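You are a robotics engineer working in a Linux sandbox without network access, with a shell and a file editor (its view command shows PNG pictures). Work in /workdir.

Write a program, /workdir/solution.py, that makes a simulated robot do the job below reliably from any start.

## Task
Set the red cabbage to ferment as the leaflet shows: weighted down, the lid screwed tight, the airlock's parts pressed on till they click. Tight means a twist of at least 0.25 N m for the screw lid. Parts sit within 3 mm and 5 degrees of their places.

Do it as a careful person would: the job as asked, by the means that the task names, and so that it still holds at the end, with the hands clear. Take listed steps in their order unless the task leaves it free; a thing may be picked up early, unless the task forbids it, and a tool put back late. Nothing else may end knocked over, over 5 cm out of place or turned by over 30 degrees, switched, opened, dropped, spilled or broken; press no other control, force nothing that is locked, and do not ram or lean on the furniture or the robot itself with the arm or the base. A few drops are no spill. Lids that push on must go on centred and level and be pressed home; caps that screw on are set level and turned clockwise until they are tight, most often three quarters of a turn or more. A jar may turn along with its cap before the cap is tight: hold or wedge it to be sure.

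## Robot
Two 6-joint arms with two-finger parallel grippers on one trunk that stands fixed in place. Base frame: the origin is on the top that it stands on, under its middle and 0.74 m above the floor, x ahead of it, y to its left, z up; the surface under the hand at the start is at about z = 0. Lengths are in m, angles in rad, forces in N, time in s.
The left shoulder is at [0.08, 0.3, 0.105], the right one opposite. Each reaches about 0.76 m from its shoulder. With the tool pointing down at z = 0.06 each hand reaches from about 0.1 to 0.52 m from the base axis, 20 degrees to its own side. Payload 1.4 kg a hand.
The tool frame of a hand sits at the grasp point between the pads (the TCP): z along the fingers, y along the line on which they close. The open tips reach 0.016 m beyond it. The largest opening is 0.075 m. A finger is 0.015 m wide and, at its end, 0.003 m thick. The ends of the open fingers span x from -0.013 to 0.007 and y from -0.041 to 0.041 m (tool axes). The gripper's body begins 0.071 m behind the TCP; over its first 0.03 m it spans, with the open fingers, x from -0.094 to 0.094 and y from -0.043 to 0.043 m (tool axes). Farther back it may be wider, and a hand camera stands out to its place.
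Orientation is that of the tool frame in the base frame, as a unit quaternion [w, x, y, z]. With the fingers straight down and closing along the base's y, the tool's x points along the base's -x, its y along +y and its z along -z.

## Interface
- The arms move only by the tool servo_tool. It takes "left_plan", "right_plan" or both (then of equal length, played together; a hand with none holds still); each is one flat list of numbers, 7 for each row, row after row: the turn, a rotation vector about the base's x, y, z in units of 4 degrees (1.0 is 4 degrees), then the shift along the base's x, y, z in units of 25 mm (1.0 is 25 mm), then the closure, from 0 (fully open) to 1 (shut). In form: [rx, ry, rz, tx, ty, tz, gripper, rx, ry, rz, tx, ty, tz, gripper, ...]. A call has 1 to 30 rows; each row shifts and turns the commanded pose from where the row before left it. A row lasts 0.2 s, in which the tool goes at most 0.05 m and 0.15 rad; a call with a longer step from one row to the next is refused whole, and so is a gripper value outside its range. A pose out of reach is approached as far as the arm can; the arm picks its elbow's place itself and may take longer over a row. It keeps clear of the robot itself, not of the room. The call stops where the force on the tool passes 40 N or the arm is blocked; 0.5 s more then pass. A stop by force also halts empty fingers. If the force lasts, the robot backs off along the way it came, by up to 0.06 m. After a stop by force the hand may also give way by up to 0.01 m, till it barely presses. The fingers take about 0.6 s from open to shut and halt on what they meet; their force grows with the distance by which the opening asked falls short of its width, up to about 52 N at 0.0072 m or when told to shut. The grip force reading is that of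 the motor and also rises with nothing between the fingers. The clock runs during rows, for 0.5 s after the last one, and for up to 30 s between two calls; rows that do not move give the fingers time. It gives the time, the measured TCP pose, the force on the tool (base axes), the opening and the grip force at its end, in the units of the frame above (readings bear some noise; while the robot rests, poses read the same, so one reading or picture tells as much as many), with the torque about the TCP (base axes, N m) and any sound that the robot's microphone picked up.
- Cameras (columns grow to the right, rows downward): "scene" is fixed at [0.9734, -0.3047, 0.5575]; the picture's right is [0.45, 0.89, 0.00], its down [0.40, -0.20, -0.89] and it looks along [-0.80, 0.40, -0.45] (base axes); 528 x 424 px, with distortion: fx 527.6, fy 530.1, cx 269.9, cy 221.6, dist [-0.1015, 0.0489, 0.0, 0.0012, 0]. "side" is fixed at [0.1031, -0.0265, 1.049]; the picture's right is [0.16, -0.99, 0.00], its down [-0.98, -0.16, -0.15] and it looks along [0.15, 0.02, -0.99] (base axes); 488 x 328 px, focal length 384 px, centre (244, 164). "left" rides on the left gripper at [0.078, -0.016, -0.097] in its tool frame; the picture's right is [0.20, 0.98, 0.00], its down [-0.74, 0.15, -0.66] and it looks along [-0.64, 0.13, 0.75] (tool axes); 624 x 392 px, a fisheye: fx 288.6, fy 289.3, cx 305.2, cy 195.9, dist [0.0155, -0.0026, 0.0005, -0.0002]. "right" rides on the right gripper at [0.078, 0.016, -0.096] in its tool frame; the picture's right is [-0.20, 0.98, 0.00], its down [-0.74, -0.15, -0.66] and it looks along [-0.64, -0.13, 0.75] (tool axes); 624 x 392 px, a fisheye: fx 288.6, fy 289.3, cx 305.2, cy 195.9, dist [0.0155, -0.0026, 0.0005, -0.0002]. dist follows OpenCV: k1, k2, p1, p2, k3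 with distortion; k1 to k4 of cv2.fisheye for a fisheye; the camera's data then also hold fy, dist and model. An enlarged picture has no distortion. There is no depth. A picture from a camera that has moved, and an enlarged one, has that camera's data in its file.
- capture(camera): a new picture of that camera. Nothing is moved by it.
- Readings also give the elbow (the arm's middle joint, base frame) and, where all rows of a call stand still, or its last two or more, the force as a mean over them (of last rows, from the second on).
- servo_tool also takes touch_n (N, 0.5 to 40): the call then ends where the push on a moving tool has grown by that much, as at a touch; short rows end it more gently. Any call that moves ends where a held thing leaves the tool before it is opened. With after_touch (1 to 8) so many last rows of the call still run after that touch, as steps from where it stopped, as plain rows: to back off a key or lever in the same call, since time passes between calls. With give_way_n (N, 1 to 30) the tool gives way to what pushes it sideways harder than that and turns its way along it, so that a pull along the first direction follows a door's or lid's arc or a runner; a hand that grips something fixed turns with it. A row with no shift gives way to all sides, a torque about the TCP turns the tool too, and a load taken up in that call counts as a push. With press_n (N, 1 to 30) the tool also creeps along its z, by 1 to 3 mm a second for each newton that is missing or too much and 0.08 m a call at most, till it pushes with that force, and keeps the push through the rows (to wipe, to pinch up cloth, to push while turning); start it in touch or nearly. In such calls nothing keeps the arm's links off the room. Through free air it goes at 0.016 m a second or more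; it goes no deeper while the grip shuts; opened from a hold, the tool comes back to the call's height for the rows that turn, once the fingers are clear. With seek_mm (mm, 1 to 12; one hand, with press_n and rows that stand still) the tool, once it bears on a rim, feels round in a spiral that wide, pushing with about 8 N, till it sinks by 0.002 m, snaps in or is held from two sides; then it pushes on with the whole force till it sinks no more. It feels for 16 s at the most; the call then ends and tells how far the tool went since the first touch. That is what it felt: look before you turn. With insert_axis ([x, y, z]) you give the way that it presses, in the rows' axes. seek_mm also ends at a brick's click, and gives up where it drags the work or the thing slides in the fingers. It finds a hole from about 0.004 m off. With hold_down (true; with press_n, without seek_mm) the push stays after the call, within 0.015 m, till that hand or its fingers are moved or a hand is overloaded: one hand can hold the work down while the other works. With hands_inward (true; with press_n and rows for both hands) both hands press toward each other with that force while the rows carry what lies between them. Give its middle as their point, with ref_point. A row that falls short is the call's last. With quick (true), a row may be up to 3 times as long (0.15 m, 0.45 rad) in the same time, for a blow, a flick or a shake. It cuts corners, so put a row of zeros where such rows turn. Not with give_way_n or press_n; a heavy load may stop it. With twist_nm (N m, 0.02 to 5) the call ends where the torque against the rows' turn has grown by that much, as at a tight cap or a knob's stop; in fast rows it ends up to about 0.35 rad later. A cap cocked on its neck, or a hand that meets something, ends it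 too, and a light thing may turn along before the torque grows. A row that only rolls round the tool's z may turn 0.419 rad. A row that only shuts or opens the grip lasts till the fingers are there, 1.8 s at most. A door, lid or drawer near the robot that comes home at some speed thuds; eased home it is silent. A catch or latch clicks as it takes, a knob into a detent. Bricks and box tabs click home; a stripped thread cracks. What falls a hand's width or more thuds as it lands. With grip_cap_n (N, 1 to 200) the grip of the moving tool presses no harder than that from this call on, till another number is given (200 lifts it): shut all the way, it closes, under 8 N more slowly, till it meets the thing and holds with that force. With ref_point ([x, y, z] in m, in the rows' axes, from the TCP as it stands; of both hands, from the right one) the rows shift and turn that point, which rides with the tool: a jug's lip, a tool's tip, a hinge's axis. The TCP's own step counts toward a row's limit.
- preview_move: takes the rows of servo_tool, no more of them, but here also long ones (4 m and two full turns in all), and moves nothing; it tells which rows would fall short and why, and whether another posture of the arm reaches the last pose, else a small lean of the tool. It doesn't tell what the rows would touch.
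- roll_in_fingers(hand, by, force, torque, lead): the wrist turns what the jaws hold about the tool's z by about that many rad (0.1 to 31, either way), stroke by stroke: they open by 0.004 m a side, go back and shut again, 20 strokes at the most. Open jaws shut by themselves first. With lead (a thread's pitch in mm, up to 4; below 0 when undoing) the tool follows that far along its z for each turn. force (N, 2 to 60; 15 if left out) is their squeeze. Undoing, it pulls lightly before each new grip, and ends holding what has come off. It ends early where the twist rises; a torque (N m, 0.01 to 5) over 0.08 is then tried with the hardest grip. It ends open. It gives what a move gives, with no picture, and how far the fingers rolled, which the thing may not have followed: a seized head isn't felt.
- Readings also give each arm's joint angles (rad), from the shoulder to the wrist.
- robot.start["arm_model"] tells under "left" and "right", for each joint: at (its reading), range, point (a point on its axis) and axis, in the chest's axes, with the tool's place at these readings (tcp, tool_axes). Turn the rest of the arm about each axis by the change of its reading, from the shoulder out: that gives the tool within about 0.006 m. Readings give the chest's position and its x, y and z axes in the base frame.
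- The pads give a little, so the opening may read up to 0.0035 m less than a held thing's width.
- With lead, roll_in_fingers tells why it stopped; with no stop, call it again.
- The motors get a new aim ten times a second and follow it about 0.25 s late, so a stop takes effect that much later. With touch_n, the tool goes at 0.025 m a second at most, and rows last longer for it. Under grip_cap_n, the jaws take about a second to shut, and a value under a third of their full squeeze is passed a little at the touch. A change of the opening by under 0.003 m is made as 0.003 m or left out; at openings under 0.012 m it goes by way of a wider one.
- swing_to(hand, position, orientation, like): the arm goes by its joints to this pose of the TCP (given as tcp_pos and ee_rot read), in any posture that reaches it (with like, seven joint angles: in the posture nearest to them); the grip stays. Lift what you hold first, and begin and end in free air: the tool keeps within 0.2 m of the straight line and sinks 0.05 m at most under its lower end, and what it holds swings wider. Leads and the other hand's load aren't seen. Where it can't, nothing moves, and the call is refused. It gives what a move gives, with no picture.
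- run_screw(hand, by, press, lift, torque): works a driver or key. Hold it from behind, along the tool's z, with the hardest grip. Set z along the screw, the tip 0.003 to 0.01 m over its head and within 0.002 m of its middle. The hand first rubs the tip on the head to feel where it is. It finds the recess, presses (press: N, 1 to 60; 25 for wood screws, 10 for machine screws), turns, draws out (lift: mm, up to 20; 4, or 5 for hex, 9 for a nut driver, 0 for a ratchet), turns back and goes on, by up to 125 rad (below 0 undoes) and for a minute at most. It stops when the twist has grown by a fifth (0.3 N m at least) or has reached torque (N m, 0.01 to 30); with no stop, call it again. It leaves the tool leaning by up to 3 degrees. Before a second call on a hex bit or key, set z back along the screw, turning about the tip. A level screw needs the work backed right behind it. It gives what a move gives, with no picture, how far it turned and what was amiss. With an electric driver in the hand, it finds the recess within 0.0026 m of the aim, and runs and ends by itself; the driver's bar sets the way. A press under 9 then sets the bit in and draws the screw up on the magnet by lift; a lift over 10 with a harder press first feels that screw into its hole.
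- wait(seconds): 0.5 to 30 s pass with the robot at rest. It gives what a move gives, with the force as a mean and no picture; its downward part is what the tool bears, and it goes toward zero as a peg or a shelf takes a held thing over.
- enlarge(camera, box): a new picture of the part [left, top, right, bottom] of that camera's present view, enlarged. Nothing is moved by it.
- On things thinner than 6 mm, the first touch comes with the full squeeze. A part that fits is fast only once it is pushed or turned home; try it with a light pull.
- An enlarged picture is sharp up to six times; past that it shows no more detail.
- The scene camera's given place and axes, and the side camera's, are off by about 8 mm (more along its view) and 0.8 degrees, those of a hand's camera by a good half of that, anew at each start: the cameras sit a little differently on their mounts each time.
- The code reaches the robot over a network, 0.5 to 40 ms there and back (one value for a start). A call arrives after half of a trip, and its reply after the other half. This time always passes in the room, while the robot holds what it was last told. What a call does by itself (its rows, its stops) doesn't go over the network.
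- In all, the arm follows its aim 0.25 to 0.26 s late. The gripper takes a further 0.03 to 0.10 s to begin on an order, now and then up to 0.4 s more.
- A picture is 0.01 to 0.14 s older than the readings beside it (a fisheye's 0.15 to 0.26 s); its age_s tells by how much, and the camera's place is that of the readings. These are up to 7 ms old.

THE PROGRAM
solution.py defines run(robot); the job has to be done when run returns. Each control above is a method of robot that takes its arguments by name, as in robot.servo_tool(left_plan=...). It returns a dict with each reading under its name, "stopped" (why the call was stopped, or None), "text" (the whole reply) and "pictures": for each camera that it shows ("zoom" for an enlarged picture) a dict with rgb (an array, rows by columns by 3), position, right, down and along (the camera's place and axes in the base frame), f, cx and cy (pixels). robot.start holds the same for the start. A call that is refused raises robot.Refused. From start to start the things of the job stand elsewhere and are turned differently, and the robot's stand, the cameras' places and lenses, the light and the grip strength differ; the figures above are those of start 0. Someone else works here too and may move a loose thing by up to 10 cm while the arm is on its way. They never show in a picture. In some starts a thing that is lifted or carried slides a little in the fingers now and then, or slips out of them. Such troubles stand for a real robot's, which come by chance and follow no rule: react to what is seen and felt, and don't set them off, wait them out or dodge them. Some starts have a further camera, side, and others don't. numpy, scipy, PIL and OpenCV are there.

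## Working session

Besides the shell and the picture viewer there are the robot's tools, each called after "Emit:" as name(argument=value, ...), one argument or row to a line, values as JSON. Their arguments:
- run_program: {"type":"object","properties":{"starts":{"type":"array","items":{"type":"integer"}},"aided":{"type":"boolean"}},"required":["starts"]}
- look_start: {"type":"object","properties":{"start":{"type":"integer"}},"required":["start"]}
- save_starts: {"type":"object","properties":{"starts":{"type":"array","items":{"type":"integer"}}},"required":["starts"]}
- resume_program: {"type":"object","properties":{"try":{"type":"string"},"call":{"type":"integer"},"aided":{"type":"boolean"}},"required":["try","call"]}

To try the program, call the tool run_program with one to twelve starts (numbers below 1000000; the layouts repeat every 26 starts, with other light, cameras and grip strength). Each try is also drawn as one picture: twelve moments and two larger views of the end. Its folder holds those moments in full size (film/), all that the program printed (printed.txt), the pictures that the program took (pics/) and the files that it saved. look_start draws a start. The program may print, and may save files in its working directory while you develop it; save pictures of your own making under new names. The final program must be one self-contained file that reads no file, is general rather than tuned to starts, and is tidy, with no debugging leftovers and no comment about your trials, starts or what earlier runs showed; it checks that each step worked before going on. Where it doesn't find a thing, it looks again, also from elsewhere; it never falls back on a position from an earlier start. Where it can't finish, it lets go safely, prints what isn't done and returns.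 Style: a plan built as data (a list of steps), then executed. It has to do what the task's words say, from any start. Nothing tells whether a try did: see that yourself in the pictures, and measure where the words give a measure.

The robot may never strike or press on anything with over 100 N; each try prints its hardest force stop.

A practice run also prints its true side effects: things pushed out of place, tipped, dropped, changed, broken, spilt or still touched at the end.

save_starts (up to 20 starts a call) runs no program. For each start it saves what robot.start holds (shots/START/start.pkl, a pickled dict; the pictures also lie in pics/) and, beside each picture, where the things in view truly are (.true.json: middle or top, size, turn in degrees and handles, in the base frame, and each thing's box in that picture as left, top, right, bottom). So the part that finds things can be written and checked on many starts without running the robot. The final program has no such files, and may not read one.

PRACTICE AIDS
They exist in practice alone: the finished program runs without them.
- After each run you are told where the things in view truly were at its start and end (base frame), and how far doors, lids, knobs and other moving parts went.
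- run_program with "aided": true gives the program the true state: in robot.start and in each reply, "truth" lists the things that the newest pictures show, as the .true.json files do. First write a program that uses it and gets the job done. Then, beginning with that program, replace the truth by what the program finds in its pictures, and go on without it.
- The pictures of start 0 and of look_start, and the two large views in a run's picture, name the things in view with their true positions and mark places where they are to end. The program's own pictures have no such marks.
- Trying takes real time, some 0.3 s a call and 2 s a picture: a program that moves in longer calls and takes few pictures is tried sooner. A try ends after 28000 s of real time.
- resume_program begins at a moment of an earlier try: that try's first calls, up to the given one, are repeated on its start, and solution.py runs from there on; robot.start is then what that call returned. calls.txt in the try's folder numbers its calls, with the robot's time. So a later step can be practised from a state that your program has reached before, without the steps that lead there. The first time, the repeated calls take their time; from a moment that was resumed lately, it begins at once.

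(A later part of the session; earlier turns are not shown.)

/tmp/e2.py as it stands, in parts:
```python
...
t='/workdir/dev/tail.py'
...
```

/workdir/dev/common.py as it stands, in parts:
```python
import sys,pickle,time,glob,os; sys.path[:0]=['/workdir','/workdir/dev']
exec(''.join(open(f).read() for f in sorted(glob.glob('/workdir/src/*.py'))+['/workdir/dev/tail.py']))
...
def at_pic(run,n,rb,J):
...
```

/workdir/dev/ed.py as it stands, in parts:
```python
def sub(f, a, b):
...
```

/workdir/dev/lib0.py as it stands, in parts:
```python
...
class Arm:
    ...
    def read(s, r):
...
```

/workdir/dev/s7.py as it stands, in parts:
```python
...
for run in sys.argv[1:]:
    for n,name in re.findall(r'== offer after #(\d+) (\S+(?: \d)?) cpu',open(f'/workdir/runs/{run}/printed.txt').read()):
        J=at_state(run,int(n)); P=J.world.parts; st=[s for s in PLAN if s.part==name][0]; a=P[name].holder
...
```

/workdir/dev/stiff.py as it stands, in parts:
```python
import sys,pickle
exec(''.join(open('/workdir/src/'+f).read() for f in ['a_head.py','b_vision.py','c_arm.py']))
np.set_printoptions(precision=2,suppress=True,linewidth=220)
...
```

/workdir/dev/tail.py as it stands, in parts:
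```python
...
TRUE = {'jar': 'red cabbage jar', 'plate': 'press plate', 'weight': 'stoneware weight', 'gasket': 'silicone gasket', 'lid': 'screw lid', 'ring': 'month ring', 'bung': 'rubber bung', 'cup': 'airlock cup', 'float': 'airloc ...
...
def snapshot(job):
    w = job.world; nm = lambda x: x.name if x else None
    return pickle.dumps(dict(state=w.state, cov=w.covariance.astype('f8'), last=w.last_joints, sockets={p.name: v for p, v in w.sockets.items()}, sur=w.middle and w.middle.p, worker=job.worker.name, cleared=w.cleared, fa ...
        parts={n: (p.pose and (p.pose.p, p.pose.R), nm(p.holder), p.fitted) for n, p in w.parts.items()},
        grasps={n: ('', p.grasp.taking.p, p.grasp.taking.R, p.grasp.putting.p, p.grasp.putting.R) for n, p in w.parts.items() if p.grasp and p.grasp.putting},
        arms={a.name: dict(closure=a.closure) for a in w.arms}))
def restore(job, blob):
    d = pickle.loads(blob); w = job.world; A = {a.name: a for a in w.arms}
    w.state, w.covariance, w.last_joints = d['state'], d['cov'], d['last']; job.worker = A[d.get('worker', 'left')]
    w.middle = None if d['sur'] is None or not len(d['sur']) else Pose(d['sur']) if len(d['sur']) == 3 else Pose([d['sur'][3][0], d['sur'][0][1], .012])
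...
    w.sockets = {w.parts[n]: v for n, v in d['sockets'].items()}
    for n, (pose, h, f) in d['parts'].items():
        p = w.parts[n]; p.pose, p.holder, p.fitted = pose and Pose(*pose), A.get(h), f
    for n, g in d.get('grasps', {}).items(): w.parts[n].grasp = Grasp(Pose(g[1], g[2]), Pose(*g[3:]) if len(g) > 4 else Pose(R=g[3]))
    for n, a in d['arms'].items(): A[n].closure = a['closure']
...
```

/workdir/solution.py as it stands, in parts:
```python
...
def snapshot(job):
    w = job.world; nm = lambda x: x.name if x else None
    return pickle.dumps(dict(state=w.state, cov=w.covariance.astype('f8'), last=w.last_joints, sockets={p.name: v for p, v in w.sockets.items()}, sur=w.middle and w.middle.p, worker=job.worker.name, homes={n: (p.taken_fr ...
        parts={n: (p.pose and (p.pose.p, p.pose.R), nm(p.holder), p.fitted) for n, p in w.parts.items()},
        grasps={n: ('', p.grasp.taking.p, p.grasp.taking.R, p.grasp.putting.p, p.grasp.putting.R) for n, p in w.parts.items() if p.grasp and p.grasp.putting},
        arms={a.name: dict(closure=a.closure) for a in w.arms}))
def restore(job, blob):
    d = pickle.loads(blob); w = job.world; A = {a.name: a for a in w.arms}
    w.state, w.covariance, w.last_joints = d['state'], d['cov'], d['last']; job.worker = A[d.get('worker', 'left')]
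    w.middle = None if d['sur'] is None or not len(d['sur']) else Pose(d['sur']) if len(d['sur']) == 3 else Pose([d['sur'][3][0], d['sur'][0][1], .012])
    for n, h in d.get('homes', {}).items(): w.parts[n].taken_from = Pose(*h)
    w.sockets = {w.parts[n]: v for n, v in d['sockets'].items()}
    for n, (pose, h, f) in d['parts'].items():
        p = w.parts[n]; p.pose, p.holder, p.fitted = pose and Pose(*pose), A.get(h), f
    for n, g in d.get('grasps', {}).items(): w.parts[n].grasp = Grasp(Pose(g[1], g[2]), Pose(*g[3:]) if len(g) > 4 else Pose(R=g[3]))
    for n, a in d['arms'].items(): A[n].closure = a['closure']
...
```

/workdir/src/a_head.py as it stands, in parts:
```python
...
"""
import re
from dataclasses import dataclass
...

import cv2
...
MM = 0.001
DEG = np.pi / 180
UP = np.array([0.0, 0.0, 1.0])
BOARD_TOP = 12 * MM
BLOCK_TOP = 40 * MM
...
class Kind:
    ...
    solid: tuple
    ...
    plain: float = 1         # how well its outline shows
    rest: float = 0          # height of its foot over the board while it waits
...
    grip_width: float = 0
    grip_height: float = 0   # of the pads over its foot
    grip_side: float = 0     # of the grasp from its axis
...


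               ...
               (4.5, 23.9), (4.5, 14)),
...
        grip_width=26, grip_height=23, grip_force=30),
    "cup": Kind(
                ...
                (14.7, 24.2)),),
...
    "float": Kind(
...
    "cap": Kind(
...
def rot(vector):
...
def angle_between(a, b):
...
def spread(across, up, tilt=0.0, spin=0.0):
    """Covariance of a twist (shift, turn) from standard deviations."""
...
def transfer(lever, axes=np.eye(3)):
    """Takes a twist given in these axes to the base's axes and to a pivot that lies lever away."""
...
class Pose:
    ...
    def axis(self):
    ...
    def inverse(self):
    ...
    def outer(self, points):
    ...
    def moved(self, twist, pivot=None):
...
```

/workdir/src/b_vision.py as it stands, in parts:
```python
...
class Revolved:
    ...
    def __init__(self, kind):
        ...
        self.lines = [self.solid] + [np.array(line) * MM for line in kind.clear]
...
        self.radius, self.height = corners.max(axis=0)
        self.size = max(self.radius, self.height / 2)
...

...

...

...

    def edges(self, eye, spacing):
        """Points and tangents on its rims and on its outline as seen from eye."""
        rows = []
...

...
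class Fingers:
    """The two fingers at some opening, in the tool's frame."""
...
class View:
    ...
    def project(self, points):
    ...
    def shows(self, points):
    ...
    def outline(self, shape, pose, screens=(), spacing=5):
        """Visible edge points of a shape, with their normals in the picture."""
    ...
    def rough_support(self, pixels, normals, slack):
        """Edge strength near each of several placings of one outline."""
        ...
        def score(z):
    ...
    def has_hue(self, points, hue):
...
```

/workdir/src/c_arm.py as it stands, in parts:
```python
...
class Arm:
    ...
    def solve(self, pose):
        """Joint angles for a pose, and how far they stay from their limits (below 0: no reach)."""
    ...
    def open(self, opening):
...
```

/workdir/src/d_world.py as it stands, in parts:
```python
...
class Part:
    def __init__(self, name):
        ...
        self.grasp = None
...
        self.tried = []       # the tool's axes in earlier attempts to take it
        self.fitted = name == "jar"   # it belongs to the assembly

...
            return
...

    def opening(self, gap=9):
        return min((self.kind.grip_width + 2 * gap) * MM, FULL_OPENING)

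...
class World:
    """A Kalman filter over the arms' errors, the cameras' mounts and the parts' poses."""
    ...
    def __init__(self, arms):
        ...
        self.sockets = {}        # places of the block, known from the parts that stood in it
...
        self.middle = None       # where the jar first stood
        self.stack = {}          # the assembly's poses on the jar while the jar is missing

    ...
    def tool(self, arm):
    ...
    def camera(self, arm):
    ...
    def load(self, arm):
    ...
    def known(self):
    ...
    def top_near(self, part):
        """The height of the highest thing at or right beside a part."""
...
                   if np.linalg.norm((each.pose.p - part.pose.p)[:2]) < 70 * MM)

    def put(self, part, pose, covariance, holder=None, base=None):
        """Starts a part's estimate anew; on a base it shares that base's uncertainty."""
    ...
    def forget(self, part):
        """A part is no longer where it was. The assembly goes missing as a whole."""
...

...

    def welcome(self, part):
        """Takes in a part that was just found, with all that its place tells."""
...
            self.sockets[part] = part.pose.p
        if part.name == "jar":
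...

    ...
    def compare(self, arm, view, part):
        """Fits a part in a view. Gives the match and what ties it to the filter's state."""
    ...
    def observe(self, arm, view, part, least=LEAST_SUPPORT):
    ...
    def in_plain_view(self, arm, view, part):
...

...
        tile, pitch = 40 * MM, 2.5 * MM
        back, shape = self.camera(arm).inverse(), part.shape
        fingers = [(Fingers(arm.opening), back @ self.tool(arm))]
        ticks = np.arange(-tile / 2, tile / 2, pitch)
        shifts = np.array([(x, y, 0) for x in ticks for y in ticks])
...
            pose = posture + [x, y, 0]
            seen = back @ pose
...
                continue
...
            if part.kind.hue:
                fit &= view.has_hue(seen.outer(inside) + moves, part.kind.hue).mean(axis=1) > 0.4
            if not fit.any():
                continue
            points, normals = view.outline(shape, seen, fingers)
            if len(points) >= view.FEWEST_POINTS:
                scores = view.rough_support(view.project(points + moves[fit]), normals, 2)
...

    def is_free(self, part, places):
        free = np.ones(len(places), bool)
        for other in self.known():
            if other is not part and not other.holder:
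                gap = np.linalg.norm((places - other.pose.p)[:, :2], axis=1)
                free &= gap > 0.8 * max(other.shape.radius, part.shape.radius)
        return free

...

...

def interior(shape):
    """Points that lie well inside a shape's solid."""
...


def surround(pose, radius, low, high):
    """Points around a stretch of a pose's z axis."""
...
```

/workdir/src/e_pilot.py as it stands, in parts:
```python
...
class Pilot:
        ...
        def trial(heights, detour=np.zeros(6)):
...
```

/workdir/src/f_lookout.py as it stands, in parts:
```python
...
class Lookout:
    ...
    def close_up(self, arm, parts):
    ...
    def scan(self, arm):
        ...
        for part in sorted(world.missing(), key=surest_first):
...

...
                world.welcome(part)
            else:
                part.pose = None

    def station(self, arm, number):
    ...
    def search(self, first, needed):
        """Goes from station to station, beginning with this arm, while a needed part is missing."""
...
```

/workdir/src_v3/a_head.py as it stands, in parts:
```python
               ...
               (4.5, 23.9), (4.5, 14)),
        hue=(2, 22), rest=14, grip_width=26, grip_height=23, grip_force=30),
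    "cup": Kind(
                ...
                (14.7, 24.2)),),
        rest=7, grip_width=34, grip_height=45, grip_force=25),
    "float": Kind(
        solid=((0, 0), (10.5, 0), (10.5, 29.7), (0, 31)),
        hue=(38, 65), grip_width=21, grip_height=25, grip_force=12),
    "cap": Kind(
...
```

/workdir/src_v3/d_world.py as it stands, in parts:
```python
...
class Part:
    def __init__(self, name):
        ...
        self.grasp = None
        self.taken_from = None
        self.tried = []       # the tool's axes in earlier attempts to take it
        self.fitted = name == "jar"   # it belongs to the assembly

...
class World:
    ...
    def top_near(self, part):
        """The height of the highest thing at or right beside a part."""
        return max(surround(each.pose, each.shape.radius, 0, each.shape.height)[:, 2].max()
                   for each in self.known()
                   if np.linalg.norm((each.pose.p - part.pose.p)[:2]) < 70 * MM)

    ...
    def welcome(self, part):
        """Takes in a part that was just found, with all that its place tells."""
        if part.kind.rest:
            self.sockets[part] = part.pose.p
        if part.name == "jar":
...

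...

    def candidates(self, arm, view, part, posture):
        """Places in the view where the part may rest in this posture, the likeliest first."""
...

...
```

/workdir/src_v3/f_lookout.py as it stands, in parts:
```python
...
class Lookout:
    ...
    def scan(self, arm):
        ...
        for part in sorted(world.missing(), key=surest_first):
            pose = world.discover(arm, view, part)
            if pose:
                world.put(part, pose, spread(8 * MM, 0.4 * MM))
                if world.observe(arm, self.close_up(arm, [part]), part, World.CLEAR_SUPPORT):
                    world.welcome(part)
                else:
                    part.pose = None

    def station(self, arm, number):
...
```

```bash
cd /workdir; cat > /tmp/e.py <<'E'
import sys; sys.path.append('/workdir/dev')
from ed import sub
sub('a_head.py','''    rest: float = 0          # height of its foot over the board while it waits
''','''    rest: float = 0          # height of its foot over the board while it waits
    leans: tuple = (0,)      # degrees from upright at which it may come to lie after a fall
''')
sub('a_head.py','hue=(2, 22), rest=14, grip_width=26, grip_height=23, grip_force=30),','''hue=(2, 22), rest=14, leans=(0, 35, 65, 90, 180),
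        grip_width=26, grip_height=23, grip_force=30),''')
sub('a_head.py','rest=7, grip_width=34','rest=7, leans=(90, 180), grip_width=34')
sub('a_head.py','''        solid=((0, 0), (10.5, 0), (10.5, 29.7), (0, 31)),
        hue=(38, 65), ''','''        solid=((0, 27), (7.7, 27), (7.7, 0), (10.5, 0), (10.5, 27.3), (10.5, 29.7), (0, 31)),
        hue=(38, 65), leans=(0, 90), ''')
sub('a_head.py','import re\nfrom dataclasses import dataclass\n','import re\nfrom dataclasses import dataclass\nfrom itertools import product\n')
sub('b_vision.py','''        corners = np.unique(np.vstack(self.lines), axis=0)
''','''        self.corners = corners = np.unique(np.vstack(self.lines), axis=0)
''')
sub('b_vision.py','''    def edges(self, eye, spacing):
        """Points and tangents on its rims''','''    def middle(self, pose):
        return pose.outer(self.height / 2 * UP)

    def span(self, pose):
        """The heights of its lowest and its highest point."""
        heights = pose.p[2] + self.corners[:, 1] * pose.axis[2]
        dips = self.corners[:, 0] * np.hypot(*pose.axis[:2])
        return (heights - dips).min(), (heights + dips).max()

    def resting(self, axes, place):
        """Its pose with these axes, its middle over place and its lowest point at that height."""
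        turned = Pose(R=axes)
        return turned + (place - np.r_[self.middle(turned)[:2], self.span(turned)[0]])

    def edges(self, eye, spacing):
        """Points and tangents on its rims''')
sub('d_world.py','''        self.taken_from = None
''','''        self.fallen = False   # it may lie anyhow, also off the board
''')
sub('d_world.py','''        self.middle = None       # where''','''        self.cleared = []        # places on the board that parts have been taken from
        self.middle = None       # where''')
sub('d_world.py','''        return max(surround(each.pose, each.shape.radius, 0, each.shape.height)[:, 2].max()
                   for each in self.known()
''','''        return max(each.shape.span(each.pose)[1] for each in self.known()
''')
sub('d_world.py','''        if part.kind.rest:
            self.sockets''','''        if part.kind.rest and not part.fallen:
            self.sockets''')
sub('d_world.py','''    def welcome(self, part):''','''    def lose(self, part):
        """A part has fallen, and may lie anywhere."""
        part.fitted, part.fallen = False, True
        self.forget(part)

    def welcome(self, part):''')
s=open('/workdir/src/d_world.py').read()
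a=s.index('    def candidates('); b=s.index('def interior(')
s=s[:a]+'''    def placings(self, arm, view, part, posture):
        """Places in the view where the part may rest in this posture, each with a rough score."""
        tile, pitch = 40 * MM, 2.5 * MM
        back, shape = self.camera(arm).inverse(), part.shape
        fingers = [(Fingers(arm.opening), back @ self.tool(arm))]
        ticks = np.arange(-tile / 2, tile / 2, pitch)
        shifts = np.array([(x, y, 0) for x in ticks for y in ticks])
        moves, inside = (shifts @ back.R.T)[:, None], interior(shape)
        for x, y in product(np.arange(0.06, 0.62, tile), np.arange(-0.44, 0.45, tile)):
            pose = posture + [x, y, 0]
            seen = back @ pose
            if not view.shows(shape.middle(seen)) or np.linalg.norm(shape.middle(seen)) > self.SIGHT:
                continue
            fit = self.is_free(part, shape.middle(pose) + shifts)
            if part.kind.hue:
                fit &= view.has_hue(seen.outer(inside) + moves, part.kind.hue).mean(axis=1) > 0.4
            if not fit.any():
                continue
            points, normals = view.outline(shape, seen, fingers)
            if len(points) >= view.FEWEST_POINTS:
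                scores = view.rough_support(view.project(points + moves[fit]), normals, 2)
                yield scores.max(), pose + shifts[fit][scores.argmax()]

    def is_free(self, part, places):
        free = np.ones(len(places), bool)
        for other in self.known():
            if other is not part and not other.holder:
                gap = np.linalg.norm((places - other.pose.p)[:, :2], axis=1)
                free &= gap > 0.8 * max(other.shape.radius, part.shape.radius)
        return free

    def suppose(self, part, pose, doubt):
        """Puts a missing part somewhere on trial."""
        covariance = spread(doubt, 0.4 * MM)
        if part.fallen:
            lever = transfer(pose.p - part.shape.middle(pose))
            covariance = lever @ spread(7 * MM, 7 * MM, 10 * DEG, 10 * DEG) @ lever.T
        self.put(part, pose, covariance)

    def sift(self, arm, view, part, poses):
        """Fits a missing part near each of these poses. Gives the good fits, the best first."""
        fits = []
        for pose in poses:
            self.suppose(part, pose, 3 * MM)
            if self.in_plain_view(arm, view, part):
                match, rows, doubt = self.compare(arm, view, part)
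                change = self.covariance @ rows.T @ np.linalg.solve(doubt, match.twist)
                if match.support > 0.4 * part.kind.plain:
                    fits.append((match.support, pose.moved(change[self.at[part.name]])))
        part.pose = None
        return best_first(fits)

    def discover(self, arm, view, part):
        """Looks for a part all over a view. Gives the poses that it may have, the best first."""
        rough = best_first(placing for posture in part.postures()
                           for placing in self.placings(arm, view, part, posture))
        return self.sift(arm, view, part, rough[:14 if part.fallen else 3])


def best_first(scored):
    return [thing for _, thing in sorted(scored, key=lambda item: -item[0])]


'''+s[b:]
open('/workdir/src/d_world.py','w').write(s)
sub('d_world.py','''    def opening(self, gap=9):''','''    def postures(self):
        """The ways in which it may rest, over the origin."""
        if not self.fallen:
            yield Pose((BOARD_TOP + self.kind.rest * MM) * UP)
            return
        floors = [BOARD_TOP / 2] + [BLOCK_TOP - 6 * MM] * bool(self.kind.rest)
        for floor, lean in product(floors, np.radians(self.kind.leans)):
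            count = int(2 * np.pi * np.sin(lean) * self.shape.size / (8 * MM)) + 1
            for turn in np.linspace(0, 2 * np.pi, count, False):
                yield self.shape.resting(rot(turn * UP) @ rot([0, lean, 0]), floor * UP)

    def opening(self, gap=9):''')
sub('f_lookout.py','''            pose = world.discover(arm, view, part)
            if pose:
                world.put(part, pose, spread(8 * MM, 0.4 * MM))
                if world.observe(arm, self.close_up(arm, [part]), part, World.CLEAR_SUPPORT):
                    world.welcome(part)
                else:
                    part.pose = None
''','''            if poses := world.discover(arm, view, part):
                self.confirm(arm, part, poses)

    def confirm(self, arm, part, poses):
        """Decides by a close look which of these poses a missing part has, if any."""
        world, part.pose = self.world, poses[0]
        view = self.close_up(arm, [part])
        for pose in world.sift(arm, view, part, poses)[:1] if part.fallen else poses[:1]:
            world.suppose(part, pose, 8 * MM)
            if world.observe(arm, view, part, World.CLEAR_SUPPORT):
                world.welcome(part)
            else:
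                part.pose = None
''')
E
python3 /tmp/e.py; cd dev; python3 - <<'E'
s=open('tail.py').read()
s=s.replace("homes={n: (p.taken_from.p, p.taken_from.R) for n, p in w.parts.items() if p.taken_from},","cleared=w.cleared, fallen=[n for n, p in w.parts.items() if p.fallen],")
s=s.replace("    for n, h in d.get('homes', {}).items(): w.parts[n].taken_from = Pose(*h)\n","    w.cleared = d.get('cleared') or [h[0] for n, h in d.get('homes', {}).items() if not w.parts[n].kind.rest]\n    for n, p in w.parts.items(): p.fallen = n in d.get('fallen', ())\n")
open('tail.py','w').write(s)
E
cat > f1.py <<'E'
from common import *
import re
names=sys.argv[1].split(',')
for run in sys.argv[2:]:
    run='026_start'+run; txt=open(f'/workdir/runs/{run}/printed.txt').read(); rb,J=load(run); w=J.world
    for n,rest in re.findall(r'WIDE (\d+)((?:\s+CLOSE.*)*)',txt)[:6]:
      for name in names:
        arm,view,pic,truth=at_pic(run,int(n),rb,J)
        if arm.name=='left' and name in ('cup','bung','float'): continue
        part=w.parts[name]; part.fallen=True; part.pose=None; T=[t for t in truth if t['name']==TRUE[name]]; t0=time.time()
        poses=w.discover(arm,view,part); t1=time.time()-t0
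        def tell(p,view):
            w.suppose(part,p,.008); s=w.compare(arm,view,part)[0].support; part.pose=None
            return f"s{s:.2f} e{((part.shape.middle(p)-T[0]['centre'])*1e3).round().astype(int) if T else ''} l{angle_between(p.axis,UP)/DEG:.0f} y{np.arctan2(p.axis[1],p.axis[0])/DEG:.0f}"
        c=re.search(r'CLOSE (\d+) '+TRUE[name],rest); msg=f"{len(poses)} "+(tell(poses[0],view) if poses else '-')
        if c and poses:
            arm,view,pic,truth=at_pic(run,int(c[1]),rb,J); part.fallen=True; part.pose=None
            q=w.sift(arm,view,part,poses); msg+=' => '+(tell(q[0],view) if q else '-')
            o=[p for p in q if p.axis@q[0].axis<.8]; msg+=' / '+tell(o[0],view)[:5] if o else ''
        print(run[9:],n,name,f"T{T[0]['tilt'] if T else '?'}",'in' if c else 'out','%.0fs'%t1,re.sub(r' +',' ',msg),flush=True)
E
export OMP_NUM_THREADS=1; (python3 f1.py float 0 1 3 6 12 2 > /tmp/a.txt 2>&1 &  python3 f1.py bung 0 1 2 3 7 11 12 > /tmp/b.txt 2>&1; wait); cat /tmp/a.txt /tmp/b.txt
```

```text
0 167 float T90 in 3s 11 s0.66 e[ 8 -3 -7] l97 y-177 => s0.67 e[ 6 -4 -4] l90 y5 / s0.58
0 174 float T90 in 3s 12 s0.67 e[ 3 -3 -6] l94 y-175 => s0.65 e[ 4 -4 -5] l91 y5 / s0.47
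0 182 float T90 out 2s 2 s0.35 e[-89 107 -10] l94 y174
1 171 float T90 in 2s 10 s0.80 e[12 12 -8] l96 y-139 => s0.72 e[ 17 17 -13] l96 y-138 / s0.70
1 180 float T90 out 2s 7 s0.78 e[ 6 10 -7] l95 y-136
1 189 float T90 in 2s 11 s0.77 e[ 6 15 -6] l94 y-138 => s0.70 e[ 5 13 -1] l89 y42 / s0.59
3 246 float T89 in 2s 10 s0.75 e[ 2 -2 -2] l88 y51 => s0.73 e[ 0 -3 1] l89 y51 / s0.51
3 255 float T89 in 2s 9 s0.73 e[ 0 -4 -1] l88 y50 => s0.72 e[ 1 -4 1] l90 y51 / s0.42
3 264 float T89 out 2s 10 s0.81 e[269 293 1] l12 y-156
6 280 float T90 in 3s 13 s0.78 e[-2 2 4] l91 y-83 => s0.84 e[-1 2 2] l89 y-84 / s0.64
6 289 float T90 in 3s 11 s0.77 e[-2 -3 1] l91 y-84 => s0.80 e[-1 -2 0] l88 y-85 / s0.55
6 298 float T90 out 3s 4 s0.70 e[-49 115 -3] l87 y2
12 198 float T90 in 3s 9 s0.52 e[ 90 -176 -8] l86 y94 => -
12 207 float T90 out 3s 11 s0.72 e[ 3 0 -9] l95 y-94
12 215 float T90 in 3s 12 s0.72 e[195 58 7] l18 y-112 => s0.64 e[ 1 1 -3] l90 y85 / s0.63
2 174 float T0 out 2s 13 s0.79 e[ 6 4 -7] l4 y20
2 181 float T0 out 2s 13 s0.79 e[ 4 4 -8] l5 y49
2 188 float T0 out 2s 2 s0.48 e[-44 41 -9] l82 y2
0 167 bung T0 out 6s 6 s0.66 e[ 7 -1 -5] l1 y-149
0 174 bung T0 out 8s 8 s0.60 e[ 3 -1 -6] l1 y-87
0 182 bung T0 out 6s 6 s0.68 e[ 6 5 -4] l21 y-101
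1 171 bung T47 in 5s 12 s0.72 e[ 7 9 -3] l50 y-169 => s0.84 e[10 15 -9] l46 y-171
1 180 bung T47 in 7s 10 s0.75 e[ 6 11 -5] l48 y-171 => s0.81 e[ 7 16 -9] l46 y-172
1 189 bung T47 in 6s 6 s0.73 e[ 3 12 -1] l46 y-171 => s0.81 e[ 4 13 -1] l46 y-172
2 174 bung T180 in 5s 10 s0.77 e[ 5 11 -8] l178 y64 => s0.66 e[-3 -4 4] l179 y-130
2 181 bung T180 out 6s 13 s0.84 e[ 2 6 -8] l178 y76
2 188 bung T180 in 6s 12 s0.64 e[ 0 7 -5] l178 y136 => s0.70 e[-1 1 3] l180 y177
3 246 bung T28 in 5s 4 s0.65 e[-2 0 -2] l30 y-101 => s0.85 e[ 0 -2 0] l28 y-133
3 255 bung T28 in 6s 7 s0.49 e[ 62 172 3] l92 y167 => -
3 264 bung T28 in 5s 5 s0.79 e[ -3 1 -11] l28 y-131 => s0.82 e[ 2 -2 1] l27 y-132
7 173 bung T71 in 4s 7 s0.82 e[ 3 -1 -2] l72 y140 => s0.81 e[ 3 -2 -2] l71 y141
7 180 bung T71 out 7s 10 s0.69 e[ 1 -4 -4] l68 y143
7 188 bung T71 in 6s 6 s0.79 e[ 3 3 -2] l71 y142 => s0.73 e[3 1 0] l70 y142
11 169 bung T34 out 6s 9 s0.79 e[ 1 3 -4] l36 y62
11 176 bung T34 out 6s 7 s0.71 e[ -7 -28 14] l35 y59
11 183 bung T34 in 6s 10 s0.60 e[ 2 5 -7] l32 y60 => s0.83 e[ 2 3 -3] l34 y59
12 198 bung T65 in 6s 4 s0.44 e[ 49 199 3] l82 y163 => -
12 207 bung T65 in 7s 8 s0.53 e[332 -57 -8] l66 y177 => -
12 215 bung T65 in 6s 1 s0.41 e[371 62 -26] l43 y50 => -
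```

```bash
cd /workdir && wc -l src/*.py && cat src/a_head.py
```

```text
  191 src/a_head.py
  282 src/b_vision.py
  194 src/c_arm.py
  311 src/d_world.py
  171 src/e_pilot.py
  118 src/f_lookout.py
  341 src/g_job.py
 1608 total
"""Assembles the fermenting jar in the leaflet's order.

Every part is a solid of revolution, so it is found by fitting its outline to the edges in a hand
camera's picture. The same fits feed one Kalman filter that also learns how far the arms and their
cameras lie from where they are read. One hand works while the other one watches from the side.
"""
import re
from dataclasses import dataclass
from itertools import product

import cv2
import numpy as np
from scipy.spatial import ConvexHull
from scipy.spatial.transform import Rotation

MM = 0.001
DEG = np.pi / 180
UP = np.array([0.0, 0.0, 1.0])
BOARD_TOP = 12 * MM
BLOCK_TOP = 40 * MM
FULL_OPENING = 75 * MM
PADS = np.array([1.5, 0, 8.5]) * MM   # where the fingers hold a part, in the tool's frame


# ---------------------------------------------------------------- the parts and the plan

@dataclass(frozen=True)
class Kind:
    """A part's shape as (radius, height) polylines, and how it is held. Lengths are in mm."""
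    solid: tuple
    clear: tuple = ()        # polylines that hide nothing: glass and printed lines
    hue: tuple = ()          # range of its hue in degrees, if it has a strong colour
    plain: float = 1         # how well its outline shows
    rest: float = 0          # height of its foot over the board while it waits
    leans: tuple = (0,)      # degrees from upright at which it may come to lie after a fall
    grip_width: float = 0
    grip_height: float = 0   # of the pads over its foot
    grip_side: float = 0     # of the grasp from its axis
    grip_force: float = 20


KINDS = {
    "jar": Kind(
        solid=((0, 1.4), (52.2, 1.4), (52.2, 13.1), (46.8, 13.1), (46.8, 113), (0, 113)),
        clear=(((50, 13.1), (50, 159.4), (46, 159.4)),), hue=(285, 350), plain=0.6),
    "plate": Kind(
        solid=((0, 0), (43, 0), (44.5, 1.4), (44.5, 4.6), (4.9, 4.6), (4.9, 39.7), (3, 42.7),
               (0, 42.7)),
        grip_width=10, grip_height=27, grip_force=30),
    "weight": Kind(
        solid=((5.9, 2), (7.9, 0), (23.9, 0), (25.9, 1.8), (25.9, 12.6), (23.9, 14.6), (7.9, 14.6),
               (5.9, 12.6), (5.9, 2)),
        grip_width=52, grip_height=9, grip_force=30),
    "gasket": Kind(
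        solid=((40.4, 0), (43.3, 0), (45.5, 3), (45.5, 7.3), (49.5, 7.3), (49.5, 9.6), (40.4, 9.6),
               (40.4, 0)),
        hue=(185, 230), grip_width=9, grip_height=11.8, grip_side=45, grip_force=15),
    "lid": Kind(
        solid=((0, 0), (55.25, 0), (55.25, 18.5), (54.25, 19.6), (18.55, 19.6), (18.55, 42.7),
               (16.9, 43.8), (10.5, 43.8), (8.9, 42.2), (8.9, 20)),
        grip_width=36, grip_height=35, grip_force=45),
    "ring": Kind(
        solid=((19.9, 1.1), (21, 0), (27.9, 0), (27.9, 9.5), (19.9, 9.5), (19.9, 1.1)),
        hue=(75, 165), grip_width=56, grip_height=8, grip_force=15),
    "bung": Kind(
        solid=((0, 0), (7.3, 0), (8.4, 1.5), (8.4, 14), (13, 14), (13, 24.9), (12, 26), (6.5, 26),
               (4.5, 23.9), (4.5, 14)),
        hue=(2, 22), rest=14, leans=(0, 35, 65, 90, 180),
        grip_width=26, grip_height=23, grip_force=30),
    "cup": Kind(
        solid=((0, 0), (3, 0), (4.4, 2), (4.4, 21), (5.5, 24.2), (5.5, 63.3), (4, 65.1), (0, 65.1)),
        clear=(((17, 21.2), (17, 24.2), (17, 45), (17, 46.1), (17, 72.2), (16.1, 73), (14.7, 72.6),
                (14.7, 24.2)),),
        rest=7, leans=(90, 180), grip_width=34, grip_height=45, grip_force=25),
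    "float": Kind(
        solid=((0, 27), (7.7, 27), (7.7, 0), (10.5, 0), (10.5, 27.3), (10.5, 29.7), (0, 31)),
        hue=(38, 65), leans=(0, 90), grip_width=21, grip_height=26, grip_force=12),
    "cap": Kind(
        solid=((0, 0), (20.4, 0), (20.4, 10.8), (19.5, 11.8), (0, 11.8)),
        hue=(-15, 12), grip_width=41, grip_height=9, grip_force=28),
}


@dataclass(frozen=True)
class Step:
    """One picture of the leaflet. Heights are those of the part's foot over the base's, in mm."""
    part: str
    base: str
    action: str
    mouth: float   # where the part first meets the base
    seat: float    # where it is home
    fall: float = 0   # how far it slides on by itself where the fingers cannot follow
    ease: float = 6   # how far each finger opens to let go
    sweep: float = 0  # how far the hand may have to turn it with one grip, anticlockwise


PLAN = [
    Step("plate", "jar", "lay", mouth=160, seat=113.2),
    Step("weight 1", "plate", "lay", mouth=42.7, seat=4.8, fall=6, ease=3),
    Step("weight 2", "plate", "lay", mouth=42.7, seat=19.7, fall=1, ease=4),
    Step("gasket", "jar", "lay", mouth=160, seat=152.7, fall=2),
    Step("lid", "jar", "screw", mouth=162.3, seat=147.2, fall=5, sweep=-75 * DEG),
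    Step("ring", "lid", "lay", mouth=43.8, seat=19.7),
    Step("bung", "lid", "press", mouth=43.8, seat=29.8, fall=3, sweep=56 * DEG),
    Step("cup", "bung", "press", mouth=26, seat=5, fall=3),
    Step("float", "cup", "lay", mouth=73, seat=37, fall=23),
    Step("cap", "cup", "press", mouth=73, seat=64, fall=3),
]


class Setback(Exception):
    """Something did not work; the step may be tried again."""


# ---------------------------------------------------------------- geometry

def rot(vector):
    return cv2.Rodrigues(np.asarray(vector, float))[0]


def rotvec(matrix):
    return Rotation.from_matrix(matrix).as_rotvec()


def unit(v):
    return v / (np.linalg.norm(v, axis=-1, keepdims=True) + 1e-12)


def angle_between(a, b):
    return float(np.arccos(np.clip(a @ b, -1, 1)))


def turn_onto(a, b):
    """The smallest rotation that takes the direction a to the direction b."""
    return rot(unit(np.cross(a, b)) * angle_between(a, b))


def attitude(heading, tilt):
    """Tool axes with the fingers raised from straight down by tilt, toward heading."""
    return rot([0, 0, heading]) @ rot([0, -tilt, 0]) @ np.diag([-1.0, 1.0, -1.0])


def spread(across, up, tilt=0.0, spin=0.0):
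    """Covariance of a twist (shift, turn) from standard deviations."""
    return np.diag([across, across, up, tilt, tilt, spin]) ** 2


def transfer(lever, axes=np.eye(3)):
    """Takes a twist given in these axes to the base's axes and to a pivot that lies lever away."""
    matrix = np.kron(np.eye(2), axes)
    matrix[:3, 3:] = np.cross(axes.T, lever).T
    return matrix


class Pose:
    def __init__(self, p=(0, 0, 0), R=np.eye(3)):
        self.p, self.R = np.array(p, float), R

    def __matmul__(self, other):
        return Pose(self.p + self.R @ other.p, self.R @ other.R)

    def __add__(self, shift):
        return Pose(self.p + shift, self.R)

    @property
    def axis(self):
        return self.R[:, 2]

    def inverse(self):
        return Pose(-self.p @ self.R, self.R.T)

    def outer(self, points):
        return self.p + np.asarray(points) @ self.R.T

    def inner(self, points):
        return (points - self.p) @ self.R

    def moved(self, twist, pivot=None):
        pivot = self.p if pivot is None else pivot
        turn = rot(twist[3:])
        return Pose(pivot + twist[:3] + turn @ (self.p - pivot), turn @ self.R)

    def twist_to(self, other):
        return np.r_[other.p - self.p, rotvec(other.R @ self.R.T)]


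def camera_pose(picture):
    axes = np.c_[picture["right"], picture["down"], picture["along"]]
    return Pose(picture["position"], Rotation.from_matrix(axes).as_matrix())
```

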